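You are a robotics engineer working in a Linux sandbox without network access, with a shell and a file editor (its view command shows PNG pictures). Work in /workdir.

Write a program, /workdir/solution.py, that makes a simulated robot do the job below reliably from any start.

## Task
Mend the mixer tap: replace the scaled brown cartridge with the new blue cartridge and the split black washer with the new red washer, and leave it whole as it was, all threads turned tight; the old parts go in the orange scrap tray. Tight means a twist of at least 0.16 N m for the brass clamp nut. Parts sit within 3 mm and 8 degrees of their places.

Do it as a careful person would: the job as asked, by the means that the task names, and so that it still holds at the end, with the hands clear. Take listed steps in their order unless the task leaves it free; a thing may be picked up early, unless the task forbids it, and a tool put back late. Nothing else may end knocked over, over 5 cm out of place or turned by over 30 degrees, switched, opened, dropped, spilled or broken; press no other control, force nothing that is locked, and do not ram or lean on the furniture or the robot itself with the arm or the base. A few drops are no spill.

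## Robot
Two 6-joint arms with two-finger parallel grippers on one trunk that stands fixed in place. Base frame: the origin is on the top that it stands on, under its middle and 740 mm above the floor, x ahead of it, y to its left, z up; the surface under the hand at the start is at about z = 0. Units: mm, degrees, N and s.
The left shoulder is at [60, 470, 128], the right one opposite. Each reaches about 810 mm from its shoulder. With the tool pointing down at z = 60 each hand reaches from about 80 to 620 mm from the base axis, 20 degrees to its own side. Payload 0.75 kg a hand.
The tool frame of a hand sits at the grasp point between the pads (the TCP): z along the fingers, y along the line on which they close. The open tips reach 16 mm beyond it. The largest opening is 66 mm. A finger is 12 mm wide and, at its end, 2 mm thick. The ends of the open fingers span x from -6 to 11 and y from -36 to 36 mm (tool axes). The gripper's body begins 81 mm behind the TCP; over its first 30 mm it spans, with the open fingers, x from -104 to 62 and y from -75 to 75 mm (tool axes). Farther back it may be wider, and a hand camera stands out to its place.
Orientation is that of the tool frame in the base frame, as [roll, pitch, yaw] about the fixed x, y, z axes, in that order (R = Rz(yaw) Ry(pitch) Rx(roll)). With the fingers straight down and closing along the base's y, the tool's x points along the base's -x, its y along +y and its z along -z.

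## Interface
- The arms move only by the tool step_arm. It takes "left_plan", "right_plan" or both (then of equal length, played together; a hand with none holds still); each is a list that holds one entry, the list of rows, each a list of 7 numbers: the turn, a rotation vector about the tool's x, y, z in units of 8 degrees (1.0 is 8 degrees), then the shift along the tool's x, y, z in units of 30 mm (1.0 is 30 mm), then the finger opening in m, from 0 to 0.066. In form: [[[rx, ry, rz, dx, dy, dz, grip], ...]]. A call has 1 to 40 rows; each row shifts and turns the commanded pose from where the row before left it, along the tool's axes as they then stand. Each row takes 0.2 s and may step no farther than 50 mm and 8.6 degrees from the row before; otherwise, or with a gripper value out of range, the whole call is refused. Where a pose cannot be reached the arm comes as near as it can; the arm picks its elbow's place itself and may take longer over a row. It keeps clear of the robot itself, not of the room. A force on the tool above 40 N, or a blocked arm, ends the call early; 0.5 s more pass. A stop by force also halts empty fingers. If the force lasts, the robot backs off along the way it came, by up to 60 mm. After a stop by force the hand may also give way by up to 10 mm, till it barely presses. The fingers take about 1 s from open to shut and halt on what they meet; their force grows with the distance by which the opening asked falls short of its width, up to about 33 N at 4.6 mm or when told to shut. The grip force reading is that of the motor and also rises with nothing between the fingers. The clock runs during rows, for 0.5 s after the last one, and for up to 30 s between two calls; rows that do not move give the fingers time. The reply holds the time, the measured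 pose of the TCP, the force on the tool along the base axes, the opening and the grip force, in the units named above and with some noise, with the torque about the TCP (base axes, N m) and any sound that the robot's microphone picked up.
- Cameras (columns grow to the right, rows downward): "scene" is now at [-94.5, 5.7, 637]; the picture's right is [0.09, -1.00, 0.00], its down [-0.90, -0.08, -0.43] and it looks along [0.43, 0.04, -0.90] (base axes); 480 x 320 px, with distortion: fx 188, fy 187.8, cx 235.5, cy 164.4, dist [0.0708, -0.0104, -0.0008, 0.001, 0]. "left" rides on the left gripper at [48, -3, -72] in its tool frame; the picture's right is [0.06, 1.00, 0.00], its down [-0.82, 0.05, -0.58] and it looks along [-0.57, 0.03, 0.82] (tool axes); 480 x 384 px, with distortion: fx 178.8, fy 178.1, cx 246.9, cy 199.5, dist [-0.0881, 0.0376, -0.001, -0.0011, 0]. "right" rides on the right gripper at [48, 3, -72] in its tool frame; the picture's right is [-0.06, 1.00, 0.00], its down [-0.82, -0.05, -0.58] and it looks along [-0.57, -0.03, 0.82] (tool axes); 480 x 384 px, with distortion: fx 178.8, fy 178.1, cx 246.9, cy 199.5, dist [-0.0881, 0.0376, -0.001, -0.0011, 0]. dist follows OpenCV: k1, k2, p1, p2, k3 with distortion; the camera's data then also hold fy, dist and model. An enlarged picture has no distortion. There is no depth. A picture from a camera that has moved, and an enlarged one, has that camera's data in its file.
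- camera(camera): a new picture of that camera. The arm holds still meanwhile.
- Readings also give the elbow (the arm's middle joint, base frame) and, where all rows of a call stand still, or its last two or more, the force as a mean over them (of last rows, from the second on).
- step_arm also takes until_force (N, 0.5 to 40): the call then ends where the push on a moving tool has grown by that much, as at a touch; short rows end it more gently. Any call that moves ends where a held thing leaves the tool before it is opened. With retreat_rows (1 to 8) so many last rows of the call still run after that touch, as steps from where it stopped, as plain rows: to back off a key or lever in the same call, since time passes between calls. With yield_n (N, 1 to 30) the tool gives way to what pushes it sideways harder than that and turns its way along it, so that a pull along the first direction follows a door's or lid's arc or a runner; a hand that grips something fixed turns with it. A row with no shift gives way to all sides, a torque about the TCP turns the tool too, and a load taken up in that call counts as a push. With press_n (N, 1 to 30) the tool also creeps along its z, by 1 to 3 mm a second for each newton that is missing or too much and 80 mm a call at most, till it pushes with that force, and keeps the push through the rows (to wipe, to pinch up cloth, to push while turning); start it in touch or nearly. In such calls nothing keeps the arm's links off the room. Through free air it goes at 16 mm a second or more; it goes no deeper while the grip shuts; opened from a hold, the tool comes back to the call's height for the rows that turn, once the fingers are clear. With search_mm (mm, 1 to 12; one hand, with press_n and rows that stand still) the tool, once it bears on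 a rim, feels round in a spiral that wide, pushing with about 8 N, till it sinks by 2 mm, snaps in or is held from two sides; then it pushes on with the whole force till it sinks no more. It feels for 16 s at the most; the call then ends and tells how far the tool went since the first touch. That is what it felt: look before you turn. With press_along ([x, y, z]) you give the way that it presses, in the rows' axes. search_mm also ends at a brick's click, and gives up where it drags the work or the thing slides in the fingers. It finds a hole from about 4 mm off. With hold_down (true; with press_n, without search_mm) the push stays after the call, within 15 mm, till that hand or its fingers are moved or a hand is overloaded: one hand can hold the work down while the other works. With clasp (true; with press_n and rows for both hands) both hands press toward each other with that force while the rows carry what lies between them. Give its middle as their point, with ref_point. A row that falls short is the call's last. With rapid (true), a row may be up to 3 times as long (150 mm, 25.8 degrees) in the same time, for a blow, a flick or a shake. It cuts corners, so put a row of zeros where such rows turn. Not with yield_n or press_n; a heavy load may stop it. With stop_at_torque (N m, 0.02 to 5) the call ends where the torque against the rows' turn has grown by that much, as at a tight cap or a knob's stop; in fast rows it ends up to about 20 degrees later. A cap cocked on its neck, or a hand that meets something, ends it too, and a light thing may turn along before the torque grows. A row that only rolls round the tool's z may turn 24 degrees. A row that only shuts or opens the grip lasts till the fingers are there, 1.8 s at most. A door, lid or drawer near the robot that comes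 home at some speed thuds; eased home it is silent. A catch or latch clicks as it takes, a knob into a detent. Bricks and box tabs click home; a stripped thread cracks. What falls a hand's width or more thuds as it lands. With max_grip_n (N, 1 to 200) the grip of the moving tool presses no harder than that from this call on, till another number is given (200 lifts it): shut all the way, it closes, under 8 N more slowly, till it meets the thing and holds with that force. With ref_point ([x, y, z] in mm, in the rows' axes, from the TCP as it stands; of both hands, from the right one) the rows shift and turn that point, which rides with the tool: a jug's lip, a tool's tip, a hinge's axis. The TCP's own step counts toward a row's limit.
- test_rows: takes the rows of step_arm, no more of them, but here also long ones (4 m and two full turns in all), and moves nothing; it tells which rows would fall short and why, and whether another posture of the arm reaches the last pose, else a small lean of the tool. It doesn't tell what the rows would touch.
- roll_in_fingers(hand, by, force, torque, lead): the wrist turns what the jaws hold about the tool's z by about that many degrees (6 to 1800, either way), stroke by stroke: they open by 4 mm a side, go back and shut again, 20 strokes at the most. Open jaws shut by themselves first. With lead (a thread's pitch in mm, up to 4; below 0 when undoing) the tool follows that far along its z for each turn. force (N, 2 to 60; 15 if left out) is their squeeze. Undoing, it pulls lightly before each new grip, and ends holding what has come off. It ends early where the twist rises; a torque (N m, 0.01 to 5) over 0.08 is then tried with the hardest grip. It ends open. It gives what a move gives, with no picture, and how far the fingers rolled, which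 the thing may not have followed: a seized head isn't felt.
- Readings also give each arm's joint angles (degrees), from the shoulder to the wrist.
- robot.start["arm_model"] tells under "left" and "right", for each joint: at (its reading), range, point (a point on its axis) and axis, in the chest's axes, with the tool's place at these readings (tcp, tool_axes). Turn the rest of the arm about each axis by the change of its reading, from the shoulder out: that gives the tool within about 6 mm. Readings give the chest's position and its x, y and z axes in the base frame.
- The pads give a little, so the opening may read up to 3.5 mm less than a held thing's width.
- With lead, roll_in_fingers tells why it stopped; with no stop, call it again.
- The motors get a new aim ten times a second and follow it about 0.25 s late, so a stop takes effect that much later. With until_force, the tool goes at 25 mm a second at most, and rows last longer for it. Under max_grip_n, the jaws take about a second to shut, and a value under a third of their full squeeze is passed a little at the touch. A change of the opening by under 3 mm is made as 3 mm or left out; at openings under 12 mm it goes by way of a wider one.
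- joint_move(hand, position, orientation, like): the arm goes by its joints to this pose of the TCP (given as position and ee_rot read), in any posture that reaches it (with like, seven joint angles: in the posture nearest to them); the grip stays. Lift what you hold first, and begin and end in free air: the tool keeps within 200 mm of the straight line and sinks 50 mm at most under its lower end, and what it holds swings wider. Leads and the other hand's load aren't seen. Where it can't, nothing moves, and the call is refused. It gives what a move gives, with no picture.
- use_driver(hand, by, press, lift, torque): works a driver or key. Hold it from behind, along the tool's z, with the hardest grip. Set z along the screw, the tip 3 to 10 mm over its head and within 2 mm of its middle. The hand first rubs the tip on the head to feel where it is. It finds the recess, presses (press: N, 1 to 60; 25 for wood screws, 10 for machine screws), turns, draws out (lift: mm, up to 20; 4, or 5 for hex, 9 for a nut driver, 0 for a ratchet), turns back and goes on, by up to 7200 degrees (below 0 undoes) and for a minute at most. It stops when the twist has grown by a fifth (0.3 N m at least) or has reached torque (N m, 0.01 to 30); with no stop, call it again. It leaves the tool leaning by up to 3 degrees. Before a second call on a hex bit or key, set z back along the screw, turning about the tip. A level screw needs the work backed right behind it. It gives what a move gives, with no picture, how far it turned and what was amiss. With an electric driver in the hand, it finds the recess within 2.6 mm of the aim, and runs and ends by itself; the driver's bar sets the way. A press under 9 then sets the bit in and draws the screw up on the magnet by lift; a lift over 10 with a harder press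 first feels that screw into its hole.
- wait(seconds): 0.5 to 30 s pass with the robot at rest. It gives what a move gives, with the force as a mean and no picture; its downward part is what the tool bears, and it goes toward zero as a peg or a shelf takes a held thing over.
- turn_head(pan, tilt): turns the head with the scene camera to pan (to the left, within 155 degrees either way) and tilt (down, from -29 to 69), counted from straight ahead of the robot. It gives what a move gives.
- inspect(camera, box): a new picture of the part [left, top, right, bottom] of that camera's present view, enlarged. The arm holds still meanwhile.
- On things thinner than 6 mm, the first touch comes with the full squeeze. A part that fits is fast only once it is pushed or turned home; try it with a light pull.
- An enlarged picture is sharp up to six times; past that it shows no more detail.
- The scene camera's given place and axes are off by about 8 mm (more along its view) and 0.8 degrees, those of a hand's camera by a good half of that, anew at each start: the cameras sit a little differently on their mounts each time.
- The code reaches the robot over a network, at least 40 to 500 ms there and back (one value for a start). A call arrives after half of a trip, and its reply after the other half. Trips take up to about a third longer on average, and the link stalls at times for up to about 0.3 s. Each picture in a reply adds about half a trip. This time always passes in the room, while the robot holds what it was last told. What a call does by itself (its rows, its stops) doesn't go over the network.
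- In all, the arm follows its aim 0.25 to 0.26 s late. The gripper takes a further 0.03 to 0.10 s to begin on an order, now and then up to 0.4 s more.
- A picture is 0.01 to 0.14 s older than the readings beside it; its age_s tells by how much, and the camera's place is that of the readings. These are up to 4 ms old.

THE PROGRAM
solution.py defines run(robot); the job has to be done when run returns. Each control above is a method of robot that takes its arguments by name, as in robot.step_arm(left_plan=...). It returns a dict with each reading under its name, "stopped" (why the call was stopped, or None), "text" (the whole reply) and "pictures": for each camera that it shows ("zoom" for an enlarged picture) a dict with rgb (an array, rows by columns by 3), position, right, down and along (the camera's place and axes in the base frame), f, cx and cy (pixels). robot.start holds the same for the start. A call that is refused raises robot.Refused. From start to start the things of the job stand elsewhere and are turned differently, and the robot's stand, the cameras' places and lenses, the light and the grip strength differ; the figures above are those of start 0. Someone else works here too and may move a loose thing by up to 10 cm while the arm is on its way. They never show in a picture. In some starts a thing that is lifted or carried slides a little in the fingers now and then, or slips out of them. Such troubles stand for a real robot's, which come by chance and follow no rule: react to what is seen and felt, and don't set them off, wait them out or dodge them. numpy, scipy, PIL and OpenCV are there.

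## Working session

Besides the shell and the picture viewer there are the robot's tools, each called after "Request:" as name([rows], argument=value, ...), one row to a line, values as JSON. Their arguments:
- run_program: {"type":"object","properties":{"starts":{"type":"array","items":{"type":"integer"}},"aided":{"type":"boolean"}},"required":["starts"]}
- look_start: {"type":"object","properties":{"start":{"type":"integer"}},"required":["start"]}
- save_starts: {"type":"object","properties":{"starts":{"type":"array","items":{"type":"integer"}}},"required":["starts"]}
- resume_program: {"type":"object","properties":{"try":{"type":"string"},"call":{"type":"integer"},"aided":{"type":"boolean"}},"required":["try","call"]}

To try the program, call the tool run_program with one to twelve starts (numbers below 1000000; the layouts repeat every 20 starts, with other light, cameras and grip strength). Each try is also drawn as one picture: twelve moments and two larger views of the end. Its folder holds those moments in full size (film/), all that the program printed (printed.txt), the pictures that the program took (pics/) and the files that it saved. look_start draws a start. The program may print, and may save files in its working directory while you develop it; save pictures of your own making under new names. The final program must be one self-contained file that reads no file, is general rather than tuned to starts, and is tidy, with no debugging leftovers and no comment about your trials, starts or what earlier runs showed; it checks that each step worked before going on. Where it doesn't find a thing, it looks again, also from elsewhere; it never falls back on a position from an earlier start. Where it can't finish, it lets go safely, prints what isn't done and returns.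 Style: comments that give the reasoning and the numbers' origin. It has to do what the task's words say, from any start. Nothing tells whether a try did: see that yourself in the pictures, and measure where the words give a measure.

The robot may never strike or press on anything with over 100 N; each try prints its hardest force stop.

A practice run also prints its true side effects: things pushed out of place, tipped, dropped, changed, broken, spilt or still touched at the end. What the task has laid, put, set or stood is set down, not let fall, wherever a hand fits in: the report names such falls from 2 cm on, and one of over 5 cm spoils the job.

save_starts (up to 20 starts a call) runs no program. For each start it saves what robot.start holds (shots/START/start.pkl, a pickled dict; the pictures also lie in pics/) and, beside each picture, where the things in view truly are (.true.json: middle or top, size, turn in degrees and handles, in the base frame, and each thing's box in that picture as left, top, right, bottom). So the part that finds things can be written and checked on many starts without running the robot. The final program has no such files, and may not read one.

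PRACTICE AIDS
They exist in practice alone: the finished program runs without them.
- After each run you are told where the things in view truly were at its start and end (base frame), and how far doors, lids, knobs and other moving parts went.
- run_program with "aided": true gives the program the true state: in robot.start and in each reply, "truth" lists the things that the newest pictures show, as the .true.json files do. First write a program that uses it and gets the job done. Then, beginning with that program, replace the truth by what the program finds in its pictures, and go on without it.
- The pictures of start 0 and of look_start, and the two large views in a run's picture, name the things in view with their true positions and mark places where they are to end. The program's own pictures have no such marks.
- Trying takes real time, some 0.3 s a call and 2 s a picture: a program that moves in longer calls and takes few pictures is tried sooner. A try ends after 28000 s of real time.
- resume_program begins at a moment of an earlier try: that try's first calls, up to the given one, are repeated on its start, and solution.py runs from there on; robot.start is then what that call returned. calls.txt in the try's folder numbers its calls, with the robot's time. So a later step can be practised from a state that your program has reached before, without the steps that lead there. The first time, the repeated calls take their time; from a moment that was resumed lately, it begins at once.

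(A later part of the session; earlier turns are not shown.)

```bash
cd /workdir && cat s2_view.py s3_parts.py
```

```text
# ---------------------------------------------------------------------------------------------
# Seeing: outlines of known shapes are fitted to the edges in a picture
# ---------------------------------------------------------------------------------------------

def camera_axes(picture):
    axes = np.array([picture["right"], picture["down"], picture["along"]], float).T
    return Rotation.from_matrix(axes).as_matrix()


def frame(lens, R, p, points):
    """The box of a camera's view that holds the points, in that view's proportions."""
    height, width = lens["rgb"].shape[:2]
    if points is None:
        return [0, 0, width, height]
    local = (np.asarray(points, float) - p) @ R
    flat = local[:, :2] / np.maximum(local[:, 2:], 10.0)
    r2 = np.minimum((flat ** 2).sum(1, keepdims=True), 2.0)
    flat = flat * (1 + lens["dist"][0] * r2 + lens["dist"][1] * r2 ** 2)
    size = np.array([width, height], float)
    pixels = np.clip(flat * lens["f"] + [lens["cx"], lens["cy"]], 0, size)
    part = size * np.clip((np.ptp(pixels, axis=0) / size).max(), 1 / 6, 1)   # sharp up to 6 times
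    corner = np.clip((pixels.min(0) + pixels.max(0) - part) / 2, 0, size - part)
    return [int(value) for value in np.r_[corner, corner + part]]


def block(centre, half, low, high):
    return np.array([[centre[0] + x, centre[1] + y, z]
                     for x in (-half, half) for y in (-half, half) for z in (low, high)])


# Weights of red, green and blue that make a colour stand out from grey.
TINTS = {"red": (1.0, -1.0, 0.0), "blue": (-1.0, 0.0, 1.0), "brass": (0.5, 0.5, -1.0),
         "orange": (1.0, 0.0, -1.0)}


class View:
    """An enlarged picture (these have no distortion) with its camera's axes R and place p."""

    def __init__(self, picture, R, p, arm=None):
        self.rgb = picture["rgb"].astype(np.float32)
        self.f, self.centre = picture["f"], np.array([picture["cx"], picture["cy"]])
        self.R, self.p = R, p
        self.size = np.array(self.rgb.shape[1::-1])
        self.hand = None if arm is None else (arm.p, arm.R, arm.opening, arm.q)
        self.layers = {}

    def project(self, points):
        local = (points - self.p) @ self.R
        return self.centre + self.f * local[..., :2] / np.maximum(local[..., 2:], 1.0)

    def rays(self, pixels):
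        flat = (np.atleast_2d(pixels) - self.centre) / self.f
        return np.c_[flat, np.ones(len(flat))] @ self.R.T

    def on_level(self, pixels, z):
        rays = self.rays(pixels)
        return self.p + rays * ((z - self.p[2]) / rays[:, 2:])

    def scale(self, point):
        """Pixels per mm at a point."""
        return self.f / max((point - self.p) @ self.R[:, 2], 10.0)

    def layer(self, tint, blur=1.0):
        """How much of a tint each pixel has, whatever the light; grey is 0.

        "light", "dark" and "any" (an edge of either sense) go by the logarithm of the brightness,
        and "rough" by how much that varies nearby, which sets chrome off from the table.
        """
        if (tint, blur) not in self.layers:
            rgb = cv2.GaussianBlur(self.rgb, (0, 0), 0.8)
            if tint in TINTS:
                # Most of any picture is grey table or steel, which gives the colour of the light.
                cast = np.median((rgb / (rgb.mean(2, keepdims=True) + 1)).reshape(-1, 3)[::7], 0)
                cast = np.clip(cast, 0.8, 1.2)
                rgb = np.minimum(rgb / cast, 255 / cast.max())     # a white glint stays white
                value = rgb @ np.float32(TINTS[tint]) / (rgb.mean(2) * 2 + 25)
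            else:
                value = np.log(rgb.mean(2) + 15) * (-0.6 if tint == "dark" else 0.6)
            if tint == "rough":
                value = cv2.GaussianBlur(value, (0, 0), 1.0)
                value = cv2.morphologyEx(value, cv2.MORPH_GRADIENT, np.ones((5, 5)))
                value = cv2.morphologyEx(value, cv2.MORPH_CLOSE, np.ones((15, 15)))
            self.layers[tint, blur] = cv2.GaussianBlur(value.astype(np.float32), (0, 0), blur)
        return self.layers[tint, blur]

    def sample(self, layer, pixels):
        return map_coordinates(layer, [pixels[..., 1], pixels[..., 0]], order=1, mode="nearest")

    def shows(self, points):
        """Which points lie in the picture and not behind a finger."""
        pixels = self.project(points)
        seen = ((pixels > 3) & (pixels < self.size - 4)).all(1)
        if self.hand is not None:
            p, R, opening, _ = self.hand
            along = np.linspace(0, 1, 60)[:, None, None]
            x, y, z = np.moveaxis((points + along * (self.p - points) - p) @ R, -1, 0)
            back, out = TIP + 2 - z, np.abs(y) - opening / 2
            # A finger is a wedge that widens backwards from its tip.
            seen &= ~((back > 0) & (np.abs(x - PAD_X) < 7 + 0.4 * back)
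                      & (out > 0.8) & (out < 5 + 0.6 * back)).any(0)
        return seen

    def blobs(self, tint, level, least):
        """(middle, area, pixels) of each patch of a tint that has at least so many pixels."""
        layer = self.layer(tint, 0.5)
        count, labels, stats, middles = cv2.connectedComponentsWithStats(
            (layer > np.median(layer) + level).astype(np.uint8))
        return [(middles[k], stats[k, 4], np.argwhere(labels == k)[:, ::-1])
                for k in range(1, count) if stats[k, 4] >= least]


def oval(radius, stretch=(1, 1), middle=(0, 0)):
    """Corners of a circle, about 1 mm apart; a radius below 0 runs the other way, for a bore."""
    turns = np.linspace(0, 2 * np.pi, max(48, int(6 * abs(radius))), False) * np.sign(radius)
    return np.c_[np.cos(turns), np.sin(turns), 0 * turns] * [*stretch, 1] * abs(radius) + [*middle, 0]


def oblong(half_x, half_y, count):
    corners = np.array([[1, -1, 0], [1, 1, 0], [-1, 1, 0], [-1, -1, 0]]) * [half_x, half_y, 0]
    return np.concatenate([np.linspace(a, b, count, False)
                           for a, b in zip(corners, np.roll(corners, -1, 0))])


class Shape:
    """The edges of a thing in its own frame: origin under its axis, x to its front, z up.

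    walls: (ring, low, high, tint, crease). The rims and flanks that bound the tint are used, and
        where crease names a tint also the fold between the top and the wall that is in view.
    lines: (from, to, outward, tint).
    solids: (bore radius, radius, low, high), whatever may hide an edge.
    """

    def __init__(self, walls=(), lines=(), solids=(), spacing=1.2):
        self.walls, self.lines, self.solids, self.spacing = walls, lines, solids, spacing

    def outline(self, eye):
        """Points, tangents, outward directions and tints of the edges that are seen from eye."""
        found = []

        def add(points, tangents, outward, tint):
            found.append((points, np.broadcast_to(tangents, points.shape),
                          np.broadcast_to(outward, points.shape), np.full(len(points), tint, "U6")))

        def line(a, b, outward, tint):
            a, b = np.array(a, float), np.array(b, float)
            count = max(3, int(np.linalg.norm(b - a) / self.spacing))
            add(a + ((np.arange(count) + 0.5) / count)[:, None] * (b - a), b - a, outward, tint)

        for ring, low, high, tint, crease in self.walls:
            along = np.roll(ring, -1, 0) - ring
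            rim, out = ring + along / 2, np.cross(along, UP)
            facing = ((eye - rim) * out).sum(1) > 0
            for z, face in ((high, 1), (low, -1))[:1 + (high > low)]:
                end_on = (eye[2] - z) * face > 0
                bounds, folds = facing != end_on, facing & end_on
                outward = out / np.linalg.norm(out, axis=1)[:, None] + UP * face
                add(rim[bounds] + UP * z, along[bounds], outward[bounds], tint)
                if crease:
                    add(rim[folds] + UP * z, along[folds], out[folds], crease)
            if high > low:
                for k in np.flatnonzero(facing != np.roll(facing, 1)):
                    line(ring[k] + UP * low, ring[k] + UP * high, out[k] + out[k - 1], tint)
        for a, b, outward, tint in self.lines:
            line(a, b, np.array(outward, float), tint)
        points, tangents, outward, tints = (np.concatenate(part) for part in zip(*found))
        sight = (eye - points) / np.linalg.norm(eye - points, axis=1)[:, None]
        path = points + np.arange(1.0, 130.0, 1.0)[:, None, None] * sight
        across, height = np.hypot(path[..., 0], path[..., 1]), path[..., 2]
        seen = np.ones(len(points), bool)
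        for bore, radius, low, high in self.solids:
            seen &= ~((across >= bore + 0.3 * (bore > 0)) & (across < radius - 0.3)
                      & (height > low + 0.3) & (height < high - 0.3)).any(0)
        return points[seen], tangents[seen], outward[seen], tints[seen]


class Pose:
    """Where a thing is. match is the share of its outline that was found there."""

    def __init__(self, p, R=None, match=0.0):
        self.p, self.R, self.match = np.array(p, float), np.eye(3) if R is None else R, match

    def __call__(self, points):
        return self.p + np.asarray(points, float) @ self.R.T

    def __matmul__(self, inner):
        return Pose(self(inner.p), self.R @ inner.R, inner.match)

    def sees(self, other):
        """The other pose in this one's frame."""
        return Pose((other.p - self.p) @ self.R, self.R.T @ other.R, other.match)

    def raised(self, z):
        return Pose(self.p + UP * z, self.R, self.match)

    def swung(self, vector, point):
        """Turned by a rotation vector about a point."""
        return Pose(point + turn(vector) @ (self.p - point), turn(vector) @ self.R)

    def plumb(self, z):
        """The upright pose whose axis meets this one's at the height z."""
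        return Pose(self([0, 0, z]) - UP * z, spin(self.yaw), self.match)

    @property
    def yaw(self):
        return heading(self.R)

    @property
    def tilt(self):
        return np.degrees(np.arccos(np.clip(self.R[2, 2], -1, 1)))


def visible_edges(view, shape, pose):
    """A shape's edge points (in its own frame), with pixels, outward normals and tints."""
    points, tangents, outward, tints = shape.outline((view.p - pose.p) @ pose.R)
    pixels = view.project(pose(points))
    along = view.project(pose(points + 0.01 * tangents)) - pixels
    normals = along[:, ::-1] * [1, -1] / (np.linalg.norm(along, axis=1)[:, None] + 1e-12)
    normals *= np.sign(((view.project(pose(points + 0.01 * outward)) - pixels) * normals).sum(1))[:, None]
    seen = view.shows(pose(points))
    return points[seen], pixels[seen], normals[seen], tints[seen]


def contrast(view, pixels, normals, tints, blur, gap):
    """How much the tint falls outwards across each edge point; pixels is (..., points, 2)."""
    result = np.zeros(pixels.shape[:-1], np.float32)
    for tint in set(tints):
        own, layer = tints == tint, view.layer(tint, blur)
        here, step = pixels[..., own, :], normals[own] * gap
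        fall = view.sample(layer, here - step) - view.sample(layer, here + step)
        result[..., own] = np.abs(fall) if tint == "any" else fall
    return result


def variants(pose, yaws=(0,), heights=(0,)):
    """The pose turned about its own axis, and shifted along it."""
    return [Pose(pose([0, 0, z]), pose.R @ spin(yaw)) for yaw in yaws for z in heights]


def search(view, shape, guesses, reach, doubts=0.0):
    """The pose within reach of a guess, sideways, at which the outline stands out best."""
    scale = view.scale(guesses[0].p)
    step = max(1.2 / scale, reach * np.clip(len(guesses) / 400, 1 / 22, 1 / 4))   # bounds the work
    grid = np.arange(-int(reach / step), int(reach / step) + 1) * step
    shifts = np.array([[x, y, 0] for x in grid for y in grid if np.hypot(x, y) <= reach])
    blur = round(max(1.0, 0.6 * step * scale), 1)
    best = Pose(guesses[0].p, guesses[0].R, -1.0)
    for guess, doubt in zip(guesses, np.broadcast_to(doubts, len(guesses))):
        points, _, normals, tints = visible_edges(view, shape, guess)
        if len(points) < 10:
            continue
        some = slice(None, None, len(points) // 130 + 1)
        pixels = view.project(guess(points[some]) + shifts[:, None])
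        fall = contrast(view, pixels, normals[some], tints[some], blur, blur)
        score = (np.sign(fall) * np.sqrt(np.minimum(np.abs(fall) / 0.12, 1))).mean(1)
        if score.max() - doubt > best.match:
            best = Pose(guess.p + shifts[score.argmax()], guess.R, score.max() - doubt)
    return best


def fit(view, shape, pose, shift, tilt, yaw=0.01, about=None, start=None, reaches=(2.5, 1.2, 0.6, 0.5)):
    """Draws the outline from start (or pose) onto the nearest edges, looking less far each round.

    shift, tilt and yaw say how far pose is expected to be off, in the frame `about`. A seventh
    unknown is by how many pixels the blur of the picture makes a tinted thing look larger.
    """
    spread = np.r_[np.broadcast_to(shift, 3), np.broadcast_to(tilt, 2), yaw, 0.7]
    middle = pose(shape.outline((view.p - pose.p) @ pose.R)[0].mean(0))
    about, scale = about or Pose(middle), view.scale(middle)

    def moved(change):
        swung = pose.swung(about.R @ (change * spread)[3:6], about.p)
        return Pose(swung.p + about.R @ (change * spread)[:3], swung.R)

    change, match = np.zeros(7), 0.0
    if start is not None:
        change[3:6] = angles(start.R @ pose.R.T) @ about.R / spread[3:6]
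        change[:3] = (start.p - moved(change).p) @ about.R / spread[:3]
    for reach in reaches:
        points, pixels, normals, tints = visible_edges(view, shape, moved(change))
        span = max(reach * scale, 2.0)
        steps = np.arange(-span - 0.5, span + 0.75, 0.5)
        fall = contrast(view, pixels + steps[:, None, None] * normals, normals, tints, 0.6, 1.2)
        peak = np.clip((fall * (1 - 0.4 * (steps[:, None] / span) ** 2)).argmax(0), 1, len(steps) - 2)
        before, top, after = (fall[peak + k, np.arange(len(points))] for k in (-1, 0, 1))
        offset = steps[peak] + np.clip(0.25 * (before - after)
                                       / np.minimum(before - 2 * top + after, -1e-6), -1, 1)
        clear = (top > 0.02) & (np.abs(offset) < span)
        if clear.sum() < 10:
            return Pose(pose.p, pose.R)
        edge, weight = (pixels + offset[:, None] * normals)[clear], np.minimum(top[clear] / 0.08, 1)
        soft, bloat = max(0.7, span / 4), spread[6] * (tints[clear] != "any")

        def misfit(trial):
            return ((view.project(moved(trial)(points[clear])) - edge) * normals[clear]).sum(1) + trial[6] * bloat

        def cost(trial):
            off = misfit(trial)
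            return np.r_[np.sign(off) * soft * np.sqrt(weight * np.log1p((off / soft) ** 2)), 2 * trial]

        change = least_squares(cost, change, method="lm", xtol=1e-4, ftol=1e-4).x
        match = (np.abs(misfit(change)) < max(1.0, 0.3 * scale)).sum() / len(points)
    result = moved(change)
    result.match = match
    return result

# ---------------------------------------------------------------------------------------------
# The things of the job
# ---------------------------------------------------------------------------------------------

def finger_shape():
    """The open fingertips as the hand camera sees them, in the tool frame."""
    lines = []
    for side in (-1, 1):
        y = side * WIDE / 2
        lines += [((7.3, y, TIP), (-0.5, y, TIP), (0, -side, 0), "dark"),
                  ((-2.2, y + side * 0.2, 14), (-14.6, y + side * 3.6, -20), (-1, -side, 0), "dark"),
                  ((8.7, y + side * 2.9, 14), (12.7, y + side * 11.5, -6), (1, 0, 0), "dark")]
    return Shape(lines=lines, spacing=0.7)


def washer_shape(tint, opening=WIDE):
    """A ring that the fingers squash grows a quarter as much the other way."""
    squash = max(0.0, 1 - (opening + 0.4) / 32)
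    walls = [(oval(radius, (1 + squash / 4, 1 - squash)), 0.7, 7.1, tint, None) for radius in (16, -10.1)]
    return Shape(walls, solids=[(10.1 * (1 + squash / 4), 16 * (1 - squash), 0.7, 7.1)])


def cartridge_shape(body, bare=0.0):
    """A cartridge with a body of this tint that is covered up to the height bare."""
    walls = [(oblong(3.8, 3.8, 8), 66.4, 81.6, "brass", "brass"),
             (oval(9.45), 50.3 if bare < 50 else 65.4, 65.4, "any", None)]
    if bare < 50:
        walls.append((oval(14.75), bare, 50, body, None))
    return Shape(walls, solids=[(0, 14.75, 0, 50), (0, 9.45, 50, 65.6), (0, 4.1, 65, 82)])


def cap_shape(radius, bore, height, tint, crease):
    """The nut or the shroud: open below, with a hole for the cartridge's neck above."""
    return Shape([(oval(radius), 0, height - 0.55, tint, crease), (oval(bore), 0, 0.1, "any", None),
                  (oval(10.2), height, height, "any", "any")], solids=[(0, radius, 0, height - 0.55)])


FINGERS = finger_shape()
# The chrome handle has no sure edges but those of its two dots; blue is to the left of its front.
DOT_X, DOT_Y = 7.4, 4.0
HANDLE = Shape([(oval(2.42, middle=(DOT_X, DOT_Y)), 21, 21, "blue", "blue"),
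                (oval(2.42, middle=(DOT_X, -DOT_Y)), 21, 21, "red", "red")])
STEM = Shape([(oblong(3.8, 3.8, 8), 81.6, 81.6, "brass", "brass")])
# The pale arrow over the cartridge's rib and the root of that rib, which stand out from the blue.
MARK = Shape(lines=[((15, 2.6 * y, 44.5), (15, 0, 32.5), (0, -y, 0), "blue") for y in (-1, 1)]
             + [((15, -y, z), (15, y, z), (0, 0, -1), "blue") for y, z in ((2.4, 44.8), (2.8, 31))],
             solids=[(0, 15, 0, 50)], spacing=0.7)
# The threaded neck of the tap, in the tap's frame.
NECK = Shape([(oval(18.1), 97.5, 97.5, "brass", None)], solids=[])
TRAY = Shape([(oblong(75, 55, 40), 24, 24, "orange", None)])
# The leaflet stands as a tent; its frame lies at the middle of its front foot.
LEAFLET = Shape(lines=[((0, -210, 0), (0, 210, 0), (1, 0, 0), "light")]
                + [((0, 210 * y, 0), (-55, 210 * y, 150), (0, y, 0), "light") for y in (-1, 1)], spacing=5)


class Part:
    """A loose thing: its size, the height of its foot in the tap and how it is gripped.

    tips is how far above its foot the fingertips take it, and twists by how much the camera's side
    of the hand may be turned from its front (None if it is round). cue is what gives it away from
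    afar: a tint, how much of it, at what height, and the least and largest area in mm2. It counts
    as seen where the share `enough` of its outline is found.
    """

    def __init__(self, name, shape, radius, height, seat, tips, cue, squeeze=FIRM, twists=None,
                 enough=0.4, lever=0):
        self.name, self.shape, self.radius, self.height, self.seat = name, shape, radius, height, seat
        self.tips, self.cue, self.squeeze, self.twists, self.enough = tips, cue, squeeze, twists, enough
        # The pads give by up to 3.5 mm, and rubber by a quarter of its width.
        self.least_width = 2 * radius - 6 if squeeze == FIRM else 1.2 * radius
        self.middle = UP * min(height / 2, 40)
        self.cloud = np.concatenate([pillar(radius, height)] + [slab(radius, lever, 12, height)] * (lever > 0))
        self.pose = None                      # where it is on the table or in the tray
        self.held = None                      # its pose in the tool frame
        self.seated = None                    # its pose in the whole tap
        self.on_tap = False
        self.sure = True                      # False when it may have moved or fallen over

    def postures(self, place):
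        """Guesses at how it rests there after a fall: upright, on its side or on its head."""
        p = at_height(place.p, 0)
        groups = [[Pose(p, spin(place.yaw))]]
        if self.height > 30:
            sides = [spin(yaw) @ turn([0, 90, 0]) for yaw in range(0, 360, 10)]
            groups.append([Pose(p + UP * self.radius - R @ self.middle, R) for R in sides])
        if 30 < self.height < 50:
            groups.append([Pose(p + UP * self.height, turn([180, 0, 0]))])
        return groups


def pillar(radius, height):
    ring = oval(radius)[::6]
    return np.concatenate([ring + UP * z for z in np.linspace(0, height, int(height / 10) + 2)])


def slab(start, end, half, height):
    """Points on the top of a box, and half way up its sides."""
    x, y = (np.linspace(a, b, int((b - a) / 10) + 2) for a, b in ((start, end), (-half, half)))
    return np.array([[a, b, z] for a in x for b in y for z in (height / 2, height)])


def dot_pairs(view, z):
    """Pixels of each blue dot that has a red one beside it, if they lie on the level z."""
    area = (2.4 * view.scale(view.on_level(view.size / 2, z)[0])) ** 2
    blue, red = ([middle for middle, size, _ in view.blobs(tint, level, 0.4 * area) if size < 9 * area]
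                 for tint, level in (("blue", 0.08), ("red", 0.12)))
    return [np.array([a, b]) for a in blue for b in red
            if 6 < np.linalg.norm(np.diff(view.on_level([a, b], z), axis=0)) < 10.5]


def squared_up(view, pose):
    """A cartridge's pose, turned by up to 45 degrees to agree with the square top of its stem."""
    stem = search(view, STEM, variants(pose, range(-42, 45, 6)), 2.0)
    return Pose(pose.p, fit(view, STEM, stem, 1, 0.01, 5, pose, reaches=(0.8, 0.5, 0.5)).R, pose.match)


def under_dots(blue, red, depth):
    """The pose of a handle, or of the tap, whose origin is that far under these dots."""
    R = spin(np.degrees(np.arctan2(red[0] - blue[0], blue[1] - red[1])))
    return Pose((blue + red) / 2 - R @ [DOT_X, 0, depth], R)
```

```bash
cd /workdir && cat s4_room.py; sed -n 1,260p s5_bench.py
```

```text
# ---------------------------------------------------------------------------------------------
# Room for the hand
# ---------------------------------------------------------------------------------------------

class Room:
    """What stands on the table, as points on its surfaces."""

    def __init__(self, things):
        self.things = things
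        # The scene camera's post is a round foot, a block, and a pole that leans back from there.
        pole = pillar(18, 330) @ [[1, 0, 0], [0, 1, 0], [-0.42, 0, 1]] + UP * 100
        self.fixed = {"post": np.concatenate([pillar(49, 52), pillar(46, 72), pillar(32, 102), pole])}

    def add_tap(self, pose):
        """Its base plate, spout, body and stem."""
        self.fixed["tap"] = pose(np.concatenate([slab(-55, 55, 75, 3), slab(25, 107, 13, 64),
                                                 pillar(26, 131), pillar(6, 148)]))

    def add_leaflet(self, pose):
        self.fixed["leaflet"] = pose([[x, y, 265 - 2.75 * abs(x + 96)] for x in np.arange(0, -193, -6)
                                      for y in np.arange(-215, 216, 14)])

    def points(self, without=()):
        return np.concatenate([cloud for name, cloud in self.fixed.items() if name not in without]
                              + [thing.pose(thing.cloud) for thing in self.things
                                 if thing.pose is not None and thing not in without])

    @staticmethod
    def gap(points, p, R, opening):
        """Distance from the points and the table to the hand.

        The hand is a row of boxes (x from, x to, half of y, z from, z to): four slices of the
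        fingers, their rail, the camera, the block that faces it, and the wrist.
        """
        boxes = np.array([(-1.8 - 0.36 * b, 8.2 + 0.2 * b, opening / 2 + 2 + 0.43 * b, TIP - b, TIP - a)
                          for a, b in ((0, 10), (10, 25), (25, 45), (45, 70))]
                         + [(-30, 28, opening / 2 + 30, -80, -54), (-34, 34, 78, -112, -77), (30, 63, 12, -95, -67),
                            (-106, -30, 26, -140, -84), (-45, 45, 45, -240, -100)])
        low, high = boxes[:, [0, 2, 3]] * [1, -1, 1], boxes[:, [1, 2, 4]]
        local = ((points[np.hypot(*(points - p)[:, :2].T) < 260] - p) @ R)[:, None]
        gaps = np.linalg.norm(np.maximum(np.maximum(low - local, local - high), 0), axis=2)
        return gaps.min(initial=p[2] + np.minimum(low * R[2], high * R[2])[4:].sum(1).min())

    def best(self, arm, options, opening, without=()):
        """Of the hand poses (p, R, cost), the one in reach with most room for its cost, or None."""
        points, best, top = self.points(without), None, -np.inf
        for p, R, cost in sorted(options, key=lambda option: option[2]):
            if 25 - cost <= top:              # more than 25 mm of room is no better
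                break
            gap = self.gap(points, p, R, opening)
            if gap > 2 and min(gap, 25) - cost > top and arm.reaches(p, R):
                best, top = (p, R), min(gap, 25) - cost
        return best

    def spots(self, part, arms, tap, keep_free=()):
        """Free places on the table for a part, which all these arms reach, the best first.

        Each mm of room, up to 65, is worth 15 mm more of way from the tap.
        """
        points, near, front = self.points([part]), tap.p, tap.R
        if "leaflet" in self.fixed:           # its place is known least well
            points = np.r_[points, self.fixed["leaflet"] + front[:, 0] * 50]
        points = np.concatenate([points] + [place(pillar(25, 10)) for place in keep_free])
        places = np.array([[x, y, 0.0] for x in range(60, 470, 10) for y in range(-380, 381, 10)])
        for arm in arms:
            span = np.hypot(*(places - arm.shoulder)[:, :2].T)
            places = places[(span > 230) & (span < 570)]
        rim = (part.cloud[part.cloud[:, 2] == part.height] @ front.T)[:, :2]
        gaps = cKDTree(points[:, :2]).query(places[:, None, :2] + rim, distance_upper_bound=70)[0].min(1)
        # The hand's body reaches 62 mm towards the post, so places near that count as narrow.
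        gaps = np.minimum(np.minimum(gaps, 65), np.hypot(places[:, 0], places[:, 1]) - 100)
        found = []
        for k in np.argsort(np.linalg.norm(places - near, axis=1) / 15 - gaps):
            if gaps[k] > 22 and all(np.linalg.norm(places[k] - spot.p) > 45 for spot in found):
                found.append(Pose(places[k], front))
        return found[:8]


# ---------------------------------------------------------------------------------------------
# Finding, picking and placing
# ---------------------------------------------------------------------------------------------

ALL_ROUND = range(-180, 180, 15)
PINCH = Pose([PAD_X, 0, TIP - 2])             # where the fingertips bear on a part, in the tool frame


class Bench:
    """The two arms, the cameras and all that is known of the things on the table."""

    def __init__(self, robot):
        self.robot = robot
        self.arms = [Arm(robot, "right"), Arm(robot, "left")]
        self.handle = Part("handle", HANDLE, 22, 21, 135, 3, ("blue", 0.08, 21, 8, 50),
                           twists=(0, -25, 25, 180), enough=0.8, lever=83)
        self.shroud = Part("shroud", cap_shape(25.5, 23.5, 44.5, "any", None), 25.5, 44.5, 86, 12,
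                           ("rough", 0.12, 25, 900, 6000))
        self.nut = Part("nut", cap_shape(22.05, 18.3, 39, "brass", "brass"), 22, 39, 88.5, 9,
                        ("brass", 0.2, 25, 700, 3500))
        self.old_washer = Part("old washer", washer_shape("dark"), 16, 8, 116, 3, ("dark", 0.3, 6, 250, 1100), 8,
                               enough=0.3)
        self.old_cartridge = Part("old cartridge", cartridge_shape("any"), 15, 82, 66, 36,
                                  ("brass", 0.12, 30, 400, 3500))
        self.washer = Part("new washer", washer_shape("red"), 16, 8, 116, 2, ("red", 0.25, 6, 200, 1100), 5)
        self.cartridge = Part("new cartridge", cartridge_shape("blue"), 15, 82, 66, 20, ("blue", 0.15, 30, 250, 2500),
                              twists=(0, -15, 15, -30, 30, -45, 45, 180, -150, 150))
        self.tray = Part("tray", TRAY, 0.1, 25, 0, 0, ("orange", 0.35, 24, 9000, 26000))
        self.tray.cloud = np.concatenate([oblong(75, 55, 14) + UP * z for z in (12, 25)])
        for part in (self.handle, self.shroud, self.nut, self.old_washer, self.old_cartridge):
            part.on_tap = True
        self.room = Room([self.handle, self.shroud, self.nut, self.old_washer, self.old_cartridge,
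                          self.washer, self.cartridge, self.tray])
        self.busy = None                      # the arm that is out over the table
        self.tap = {}                         # the tap's pose as each arm reads it
        self.lens, self.aside = None, np.eye(3)

    # -- moving about --

    def travel(self, arm, p, R, within=2.0):
        """Up, across at the cruising height, and down to p; the other arm gets out of the way."""
        if self.busy not in (None, arm):
            self.rest(self.busy)
        self.busy = arm
        if np.hypot(*(p - arm.p)[:2]) > 20 or np.abs(angles(R @ arm.R.T)).max() > 20:
            z = max(CRUISE, min(p[2], arm.p[2]))
            if arm.p[2] < z - 8:
                arm.move(at_height(arm.p, z))
            arm.move(at_height(p, max(z, p[2])), R)
        if arm.p[2] > p[2] + 40:              # a long move may end 8 mm off
            arm.settle(at_height(p, arm.p[2]), R, 4)
            arm.move(p + UP * 10, R)
        arm.settle(p, R, within)

    def rest(self, arm):
        """To the arm's own side, where it is clear of the work and of the scene camera's view."""
        self.travel(arm, np.array([190.0, np.sign(arm.shoulder[1]) * 340, 250]), upright(0), 6)
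        self.busy = None

    # -- looking --

    def scene(self, points):
        R, p = self.aside @ camera_axes(self.lens), np.array(self.lens["position"], float)
        picture = self.robot.inspect(camera="scene", box=frame(self.lens, R, p, points))["pictures"]["zoom"]
        return View(picture, R, p)

    def sight(self, arm, shape, guess, margin):
        """An enlarged picture of a shape that is no farther than margin from the guess."""
        edges = guess(shape.outline((arm.pose(arm.eye_p) - guess.p) @ guess.R)[0])
        return arm.look(np.concatenate([edges + step for step in block((0, 0), margin + 3, -3, 3)]))

    def measure(self, arm, shape, guess, reach, shift, tilt=0.4, yaw=0.01, heights=(0,)):
        self.view = self.sight(arm, shape, guess, reach)
        found = search(self.view, shape, variants(guess, heights=heights), reach)
        return fit(self.view, shape, found, shift, tilt, yaw)

    def check_camera(self, arm):
        """The fingers show how the camera really sits on the hand."""
        arm.fingers(WIDE)
        view = arm.look(arm.pose([[x, y, z] for x in (-8, 8) for y in (-44, 44) for z in (-10, 22)]))
        view.hand = None
        pose = fit(view, FINGERS, search(view, FINGERS, variants(arm.pose, heights=range(-9, 10, 3)), 11), 4, 0.45, 0.45)
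        if pose.match < 0.8:
            raise Trouble("the %s camera does not show its fingers" % arm.side)
        arm.eye_R, arm.eye_p = pose.R.T @ view.R, (view.p - pose.p) @ pose.R

    def check_wrist(self, arm, tap):
        """Sights the dots on the tap from several places, which gives its pose and the wrist's skew."""
        dots, sights = tap([DOT_X, 0, 156]), []
        home = at_height(arm.shoulder - dots, 0)
        near = max(0.0, np.linalg.norm(home) - 525)          # the reach at the cruising height
        home /= np.linalg.norm(home)
        for back, aside, z in ((40, 0, 270), (5, 40, 205), (5, -40, 205), (0, 0, 190), (60, 0, 205), (20, 0, 240)):
            if len(sights) == 4:
                break
            p = at_height(dots + home * (near + back) + np.cross(UP, home) * aside, z)
            # The camera looks between the fingers, so it has to be on the side away from the dots.
            away = p - dots + home * 15
            self.travel(arm, p, upright(np.degrees(np.arctan2(-away[1], -away[0]))), 4)
            view = arm.look(block(dots, 22 if sights else 45, 146, 166))
            pairs = dot_pairs(view, 156)
            if len(pairs) == 1:
                sights.append((arm.p, arm.q, np.c_[(pairs[0] - view.centre) / view.f, [1, 1]]))
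                dots = view.on_level(pairs[0], 156).mean(0)

        def misses(x):
            result = [x[:3] * 0.03]           # a skew of 3 degrees weighs as a miss of 0.1 mm
            for p, q, rays in sights:
                R = arm.chain(q + np.r_[0, 0, 0, x[:3]])[1]
                local = ((x[3:6] + np.outer([1, -1], [x[6], x[7], 0]) - p) @ R - arm.eye_p) @ arm.eye_R
                result.append((local - rays * local[:, 2:])[:, :2].ravel())
            return np.concatenate(result)

        solved = least_squares(misses, np.r_[0, 0, 0, dots, tap.R[:2, 1] * DOT_Y])
        if len(sights) < 4 or solved.fun.std() > 0.8:
            raise Trouble("the %s camera cannot sight the tap" % arm.side)
        arm.skew[3:], dots, half = solved.x[:3], solved.x[3:6], at_height(solved.x[6:], 0)
        arm.note_pose(arm.p, arm.read_R, arm.q)
        self.tap[arm] = under_dots(dots + half, dots - half, 156)
        return solved.fun.std()

    def tiles(self, z):
        """Enlarged scene pictures that cover the table in reach, its middle first."""
        for x in (260, 60, 460):
            for y in (0, -290, 290):
                yield self.scene([[x + a, y + b, z] for a in (-125, 125) for b in (-175, 175)])

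    def survey(self):
        for arm in self.arms:
            self.rest(arm)
        self.robot.turn_head(pan=0, tilt=60)
        self.lens = self.robot.camera(camera="scene")["pictures"]["scene"]
        for view in self.tiles(156):
            pairs = dot_pairs(view, 156)
            if pairs:                         # the leaflet shows such dots too, but stands farther off
                dots = min((view.on_level(pair, 156) for pair in pairs), key=lambda pair: pair[0][0])
                break
        else:
            raise Trouble("the tap is not in sight")
        tap = under_dots(*dots, 156)
        self.room.add_tap(tap)
        # The right arm does the fitting, unless the tap is near the end of its reach only.
        right, left = (arm.overreach(tap([0, 0, 160])) for arm in self.arms)
        self.main, self.helper = self.arms[::-1] if right > max(left + 35, -10) else self.arms
        for arm in (self.helper, self.main):
            self.check_camera(arm)
            self.check_wrist(arm, tap)
        self.rest(self.main)
        tap = self.tap[self.main]
        self.room.add_tap(tap)
        # The scene camera sits a little askew; the dots, whose place is now known, show by how much.
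        self.aside = Rotation.align_vectors([tap([DOT_X, 0, 156]) - view.p], [dots.mean(0) - view.p])[0].as_matrix() @ self.aside
        view = self.scene([[x, y, 0] for x in (20, 620) for y in (-420, 420)])
        pose = search(view, LEAFLET, variants(Pose(tap([-170, 0, 0]), tap.R), range(-32, 33, 4)), 260)
        if pose.match > 0.5:
            self.room.add_leaflet(search(view, LEAFLET, variants(pose, range(-3, 4)), 25))
        for thing in (self.tray, self.washer, self.cartridge):
            thing.pose = next(iter(self.candidates(view, thing)), None)

    def in_tray(self, p, margin=0.0):
        tray = self.tray.pose
        return tray is not None and (np.abs((p - tray.p) @ tray.R)[:2] < np.add((75, 55), margin)).all()

    def candidates(self, view, part):
        """Where patches of the part's cue lie on the table: large ones first, those on known things last."""
        def covered(points, p):
            return np.linalg.norm(view.project(points) - view.project(p), axis=1).min() < 10 * view.scale(p)

        tint, level, z, least, most = part.cue
        found, known, leaflet = [], self.room.points([part]), self.room.fixed.get("leaflet")
        for middle, count, pixels in view.blobs(tint, level, 8):
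            p = view.on_level(middle, z)[0]
            area = count / view.scale(p) ** 2
            if not (least < area < most and 0 < p[0] < 600 and abs(p[1]) < 520 and view.shows(p[None])[0]):
                continue
            if min(np.hypot(*(p - arm.shoulder)[:2]) for arm in self.arms) < 150:
                continue
            if leaflet is not None and covered(leaflet, p):       # its drawings show all the parts
                continue
            if part is self.tray:
                centre, (a, b), yaw = cv2.minAreaRect(np.float32(view.on_level(pixels, z)[:, :2]))
                found.append(Pose(at_height(centre, 0), spin(yaw + 90 * (b > a)), area))
            else:
                doubt = most * (covered(known, p) or self.in_tray(p, 10))
                found.append(Pose(at_height(p, 0), self.tap[self.main].R, area - doubt))
        return sorted(found, key=lambda pose: -pose.match)

    def overlook(self, arm, pose, yaw=0.0, back=0.0):
        """Brings the hand over a place at the cruising height, turned as near to yaw as is safe."""
        options = []
        for twist in ALL_ROUND:
            R = upright(yaw + twist)
            p = at_height(pose.p + R[:, 0] * back, CRUISE)
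            options.append((p, arm.in_reach(p, R), abs(twist) / 6))
        self.travel(arm, *(self.room.best(arm, options, arm.grip) or min(options, key=lambda o: o[2])[:2]), 5)

    def confirm(self, arm, part, guess):
        """The part's pose if the hand camera finds it near the guess, else None."""
        self.overlook(arm, guess, wrap(guess.yaw + 180) if part is self.handle else 0.0)
        guesses, reach = [guess], 22
        if part is self.handle:
            view = arm.look(block(guess.p, 45, 0, 25))
            guesses, reach = [under_dots(*view.on_level(pair, 21), 21) for pair in dot_pairs(view, 21)], 3
        elif not part.sure and part is not self.tray:
            view = arm.look(block(guess.p, 70, 0, part.height))
            groups = part.postures(guess)
            guesses, reach = [search(view, part.shape, group, 36) for group in groups], 6
        best = None
        for pose in guesses:
            yaw = 8 if part in (self.handle, self.tray) or pose.tilt > 45 else 0.01
            pose = self.measure(arm, part.shape, pose, reach, (5, 5, 4), yaw=yaw)
            if pose.tilt > 45:                # a lying part needs a second round to get its direction
                pose = fit(self.view, part.shape, pose, 3, 0.4, yaw)
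            middle = pose(part.middle)
            mistaken = np.hypot(*(middle - self.tap[arm].p)[:2]) < 30 or any(
                np.linalg.norm(other.pose(other.middle) - middle) < other.radius + 8
                for other in self.room.things if other is not part and other.pose and other.sure and other.height > 30)
            if pose.match > (best.match if best else part.enough) and not mistaken:
                best = pose
        if best is None or best.tilt > 45:
            return best
        best = best.plumb(part.height / 2)
        return self.front_of_cartridge(arm, squared_up(self.view, best)) if part is self.cartridge else best

    def front_of_cartridge(self, arm, pose):
        """The square stem leaves four ways for the rib to point; each view shows two at best."""
        first, unseen = pose.yaw % 90 - 45, {0, 1, 2, 3}
        for twist in (0, 180, 90, -90, 45, -135):
            self.overlook(arm, pose, wrap(first + twist), 45)
            pose = self.measure(arm, self.cartridge.shape, pose, 9, (3, 3, 2))
            if pose.match < self.cartridge.enough:
                return None
            pose = squared_up(self.view, pose.plumb(41))
            faces = variants(pose, range(0, 360, 90))
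            mark = search(self.view, MARK, faces, 1.0)
            if mark.match > 0.55:
                return Pose(pose.p, mark.R)
            sight = at_height(self.view.p - pose.p, 0)
            unseen -= {k for k in range(4) if faces[k].R[:, 0] @ sight > 0.6 * np.linalg.norm(sight)}
        # The arm may not get round to the rib's side at all.
        return faces[unseen.pop()] if len(unseen) == 1 else None

    def looker(self, arm, pose):
        """This arm, unless it cannot get over the place and the other is nearer."""
        return arm if arm.overreach(pose.p) < 60 else min(self.arms, key=lambda one: one.overreach(pose.p))

    def leads(self, arm, part):
        """Places where a part may be: where it last was, round about there, then all over the table."""
        last = part.pose
        if last and np.hypot(*(last.p - self.tap[arm].p)[:2]) > 30:
            yield last
        part.sure = False
        for yaw in (0, 180) if last else ():
            looker = self.looker(arm, last)
            self.overlook(looker, last, yaw, 50)
            found = self.candidates(looker.look(block(last.p, 130, 0, 40)), part)
            yield from [pose for pose in found if pose.match > 0][:2]
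        self.rest(self.busy or arm)
        found = sorted((pose for view in self.tiles(0) for pose in self.candidates(view, part)), key=lambda pose: -pose.match)
        apart = [pose for k, pose in enumerate(found) if all(np.linalg.norm(pose.p - other.p) > 25 for other in found[:k])]
```

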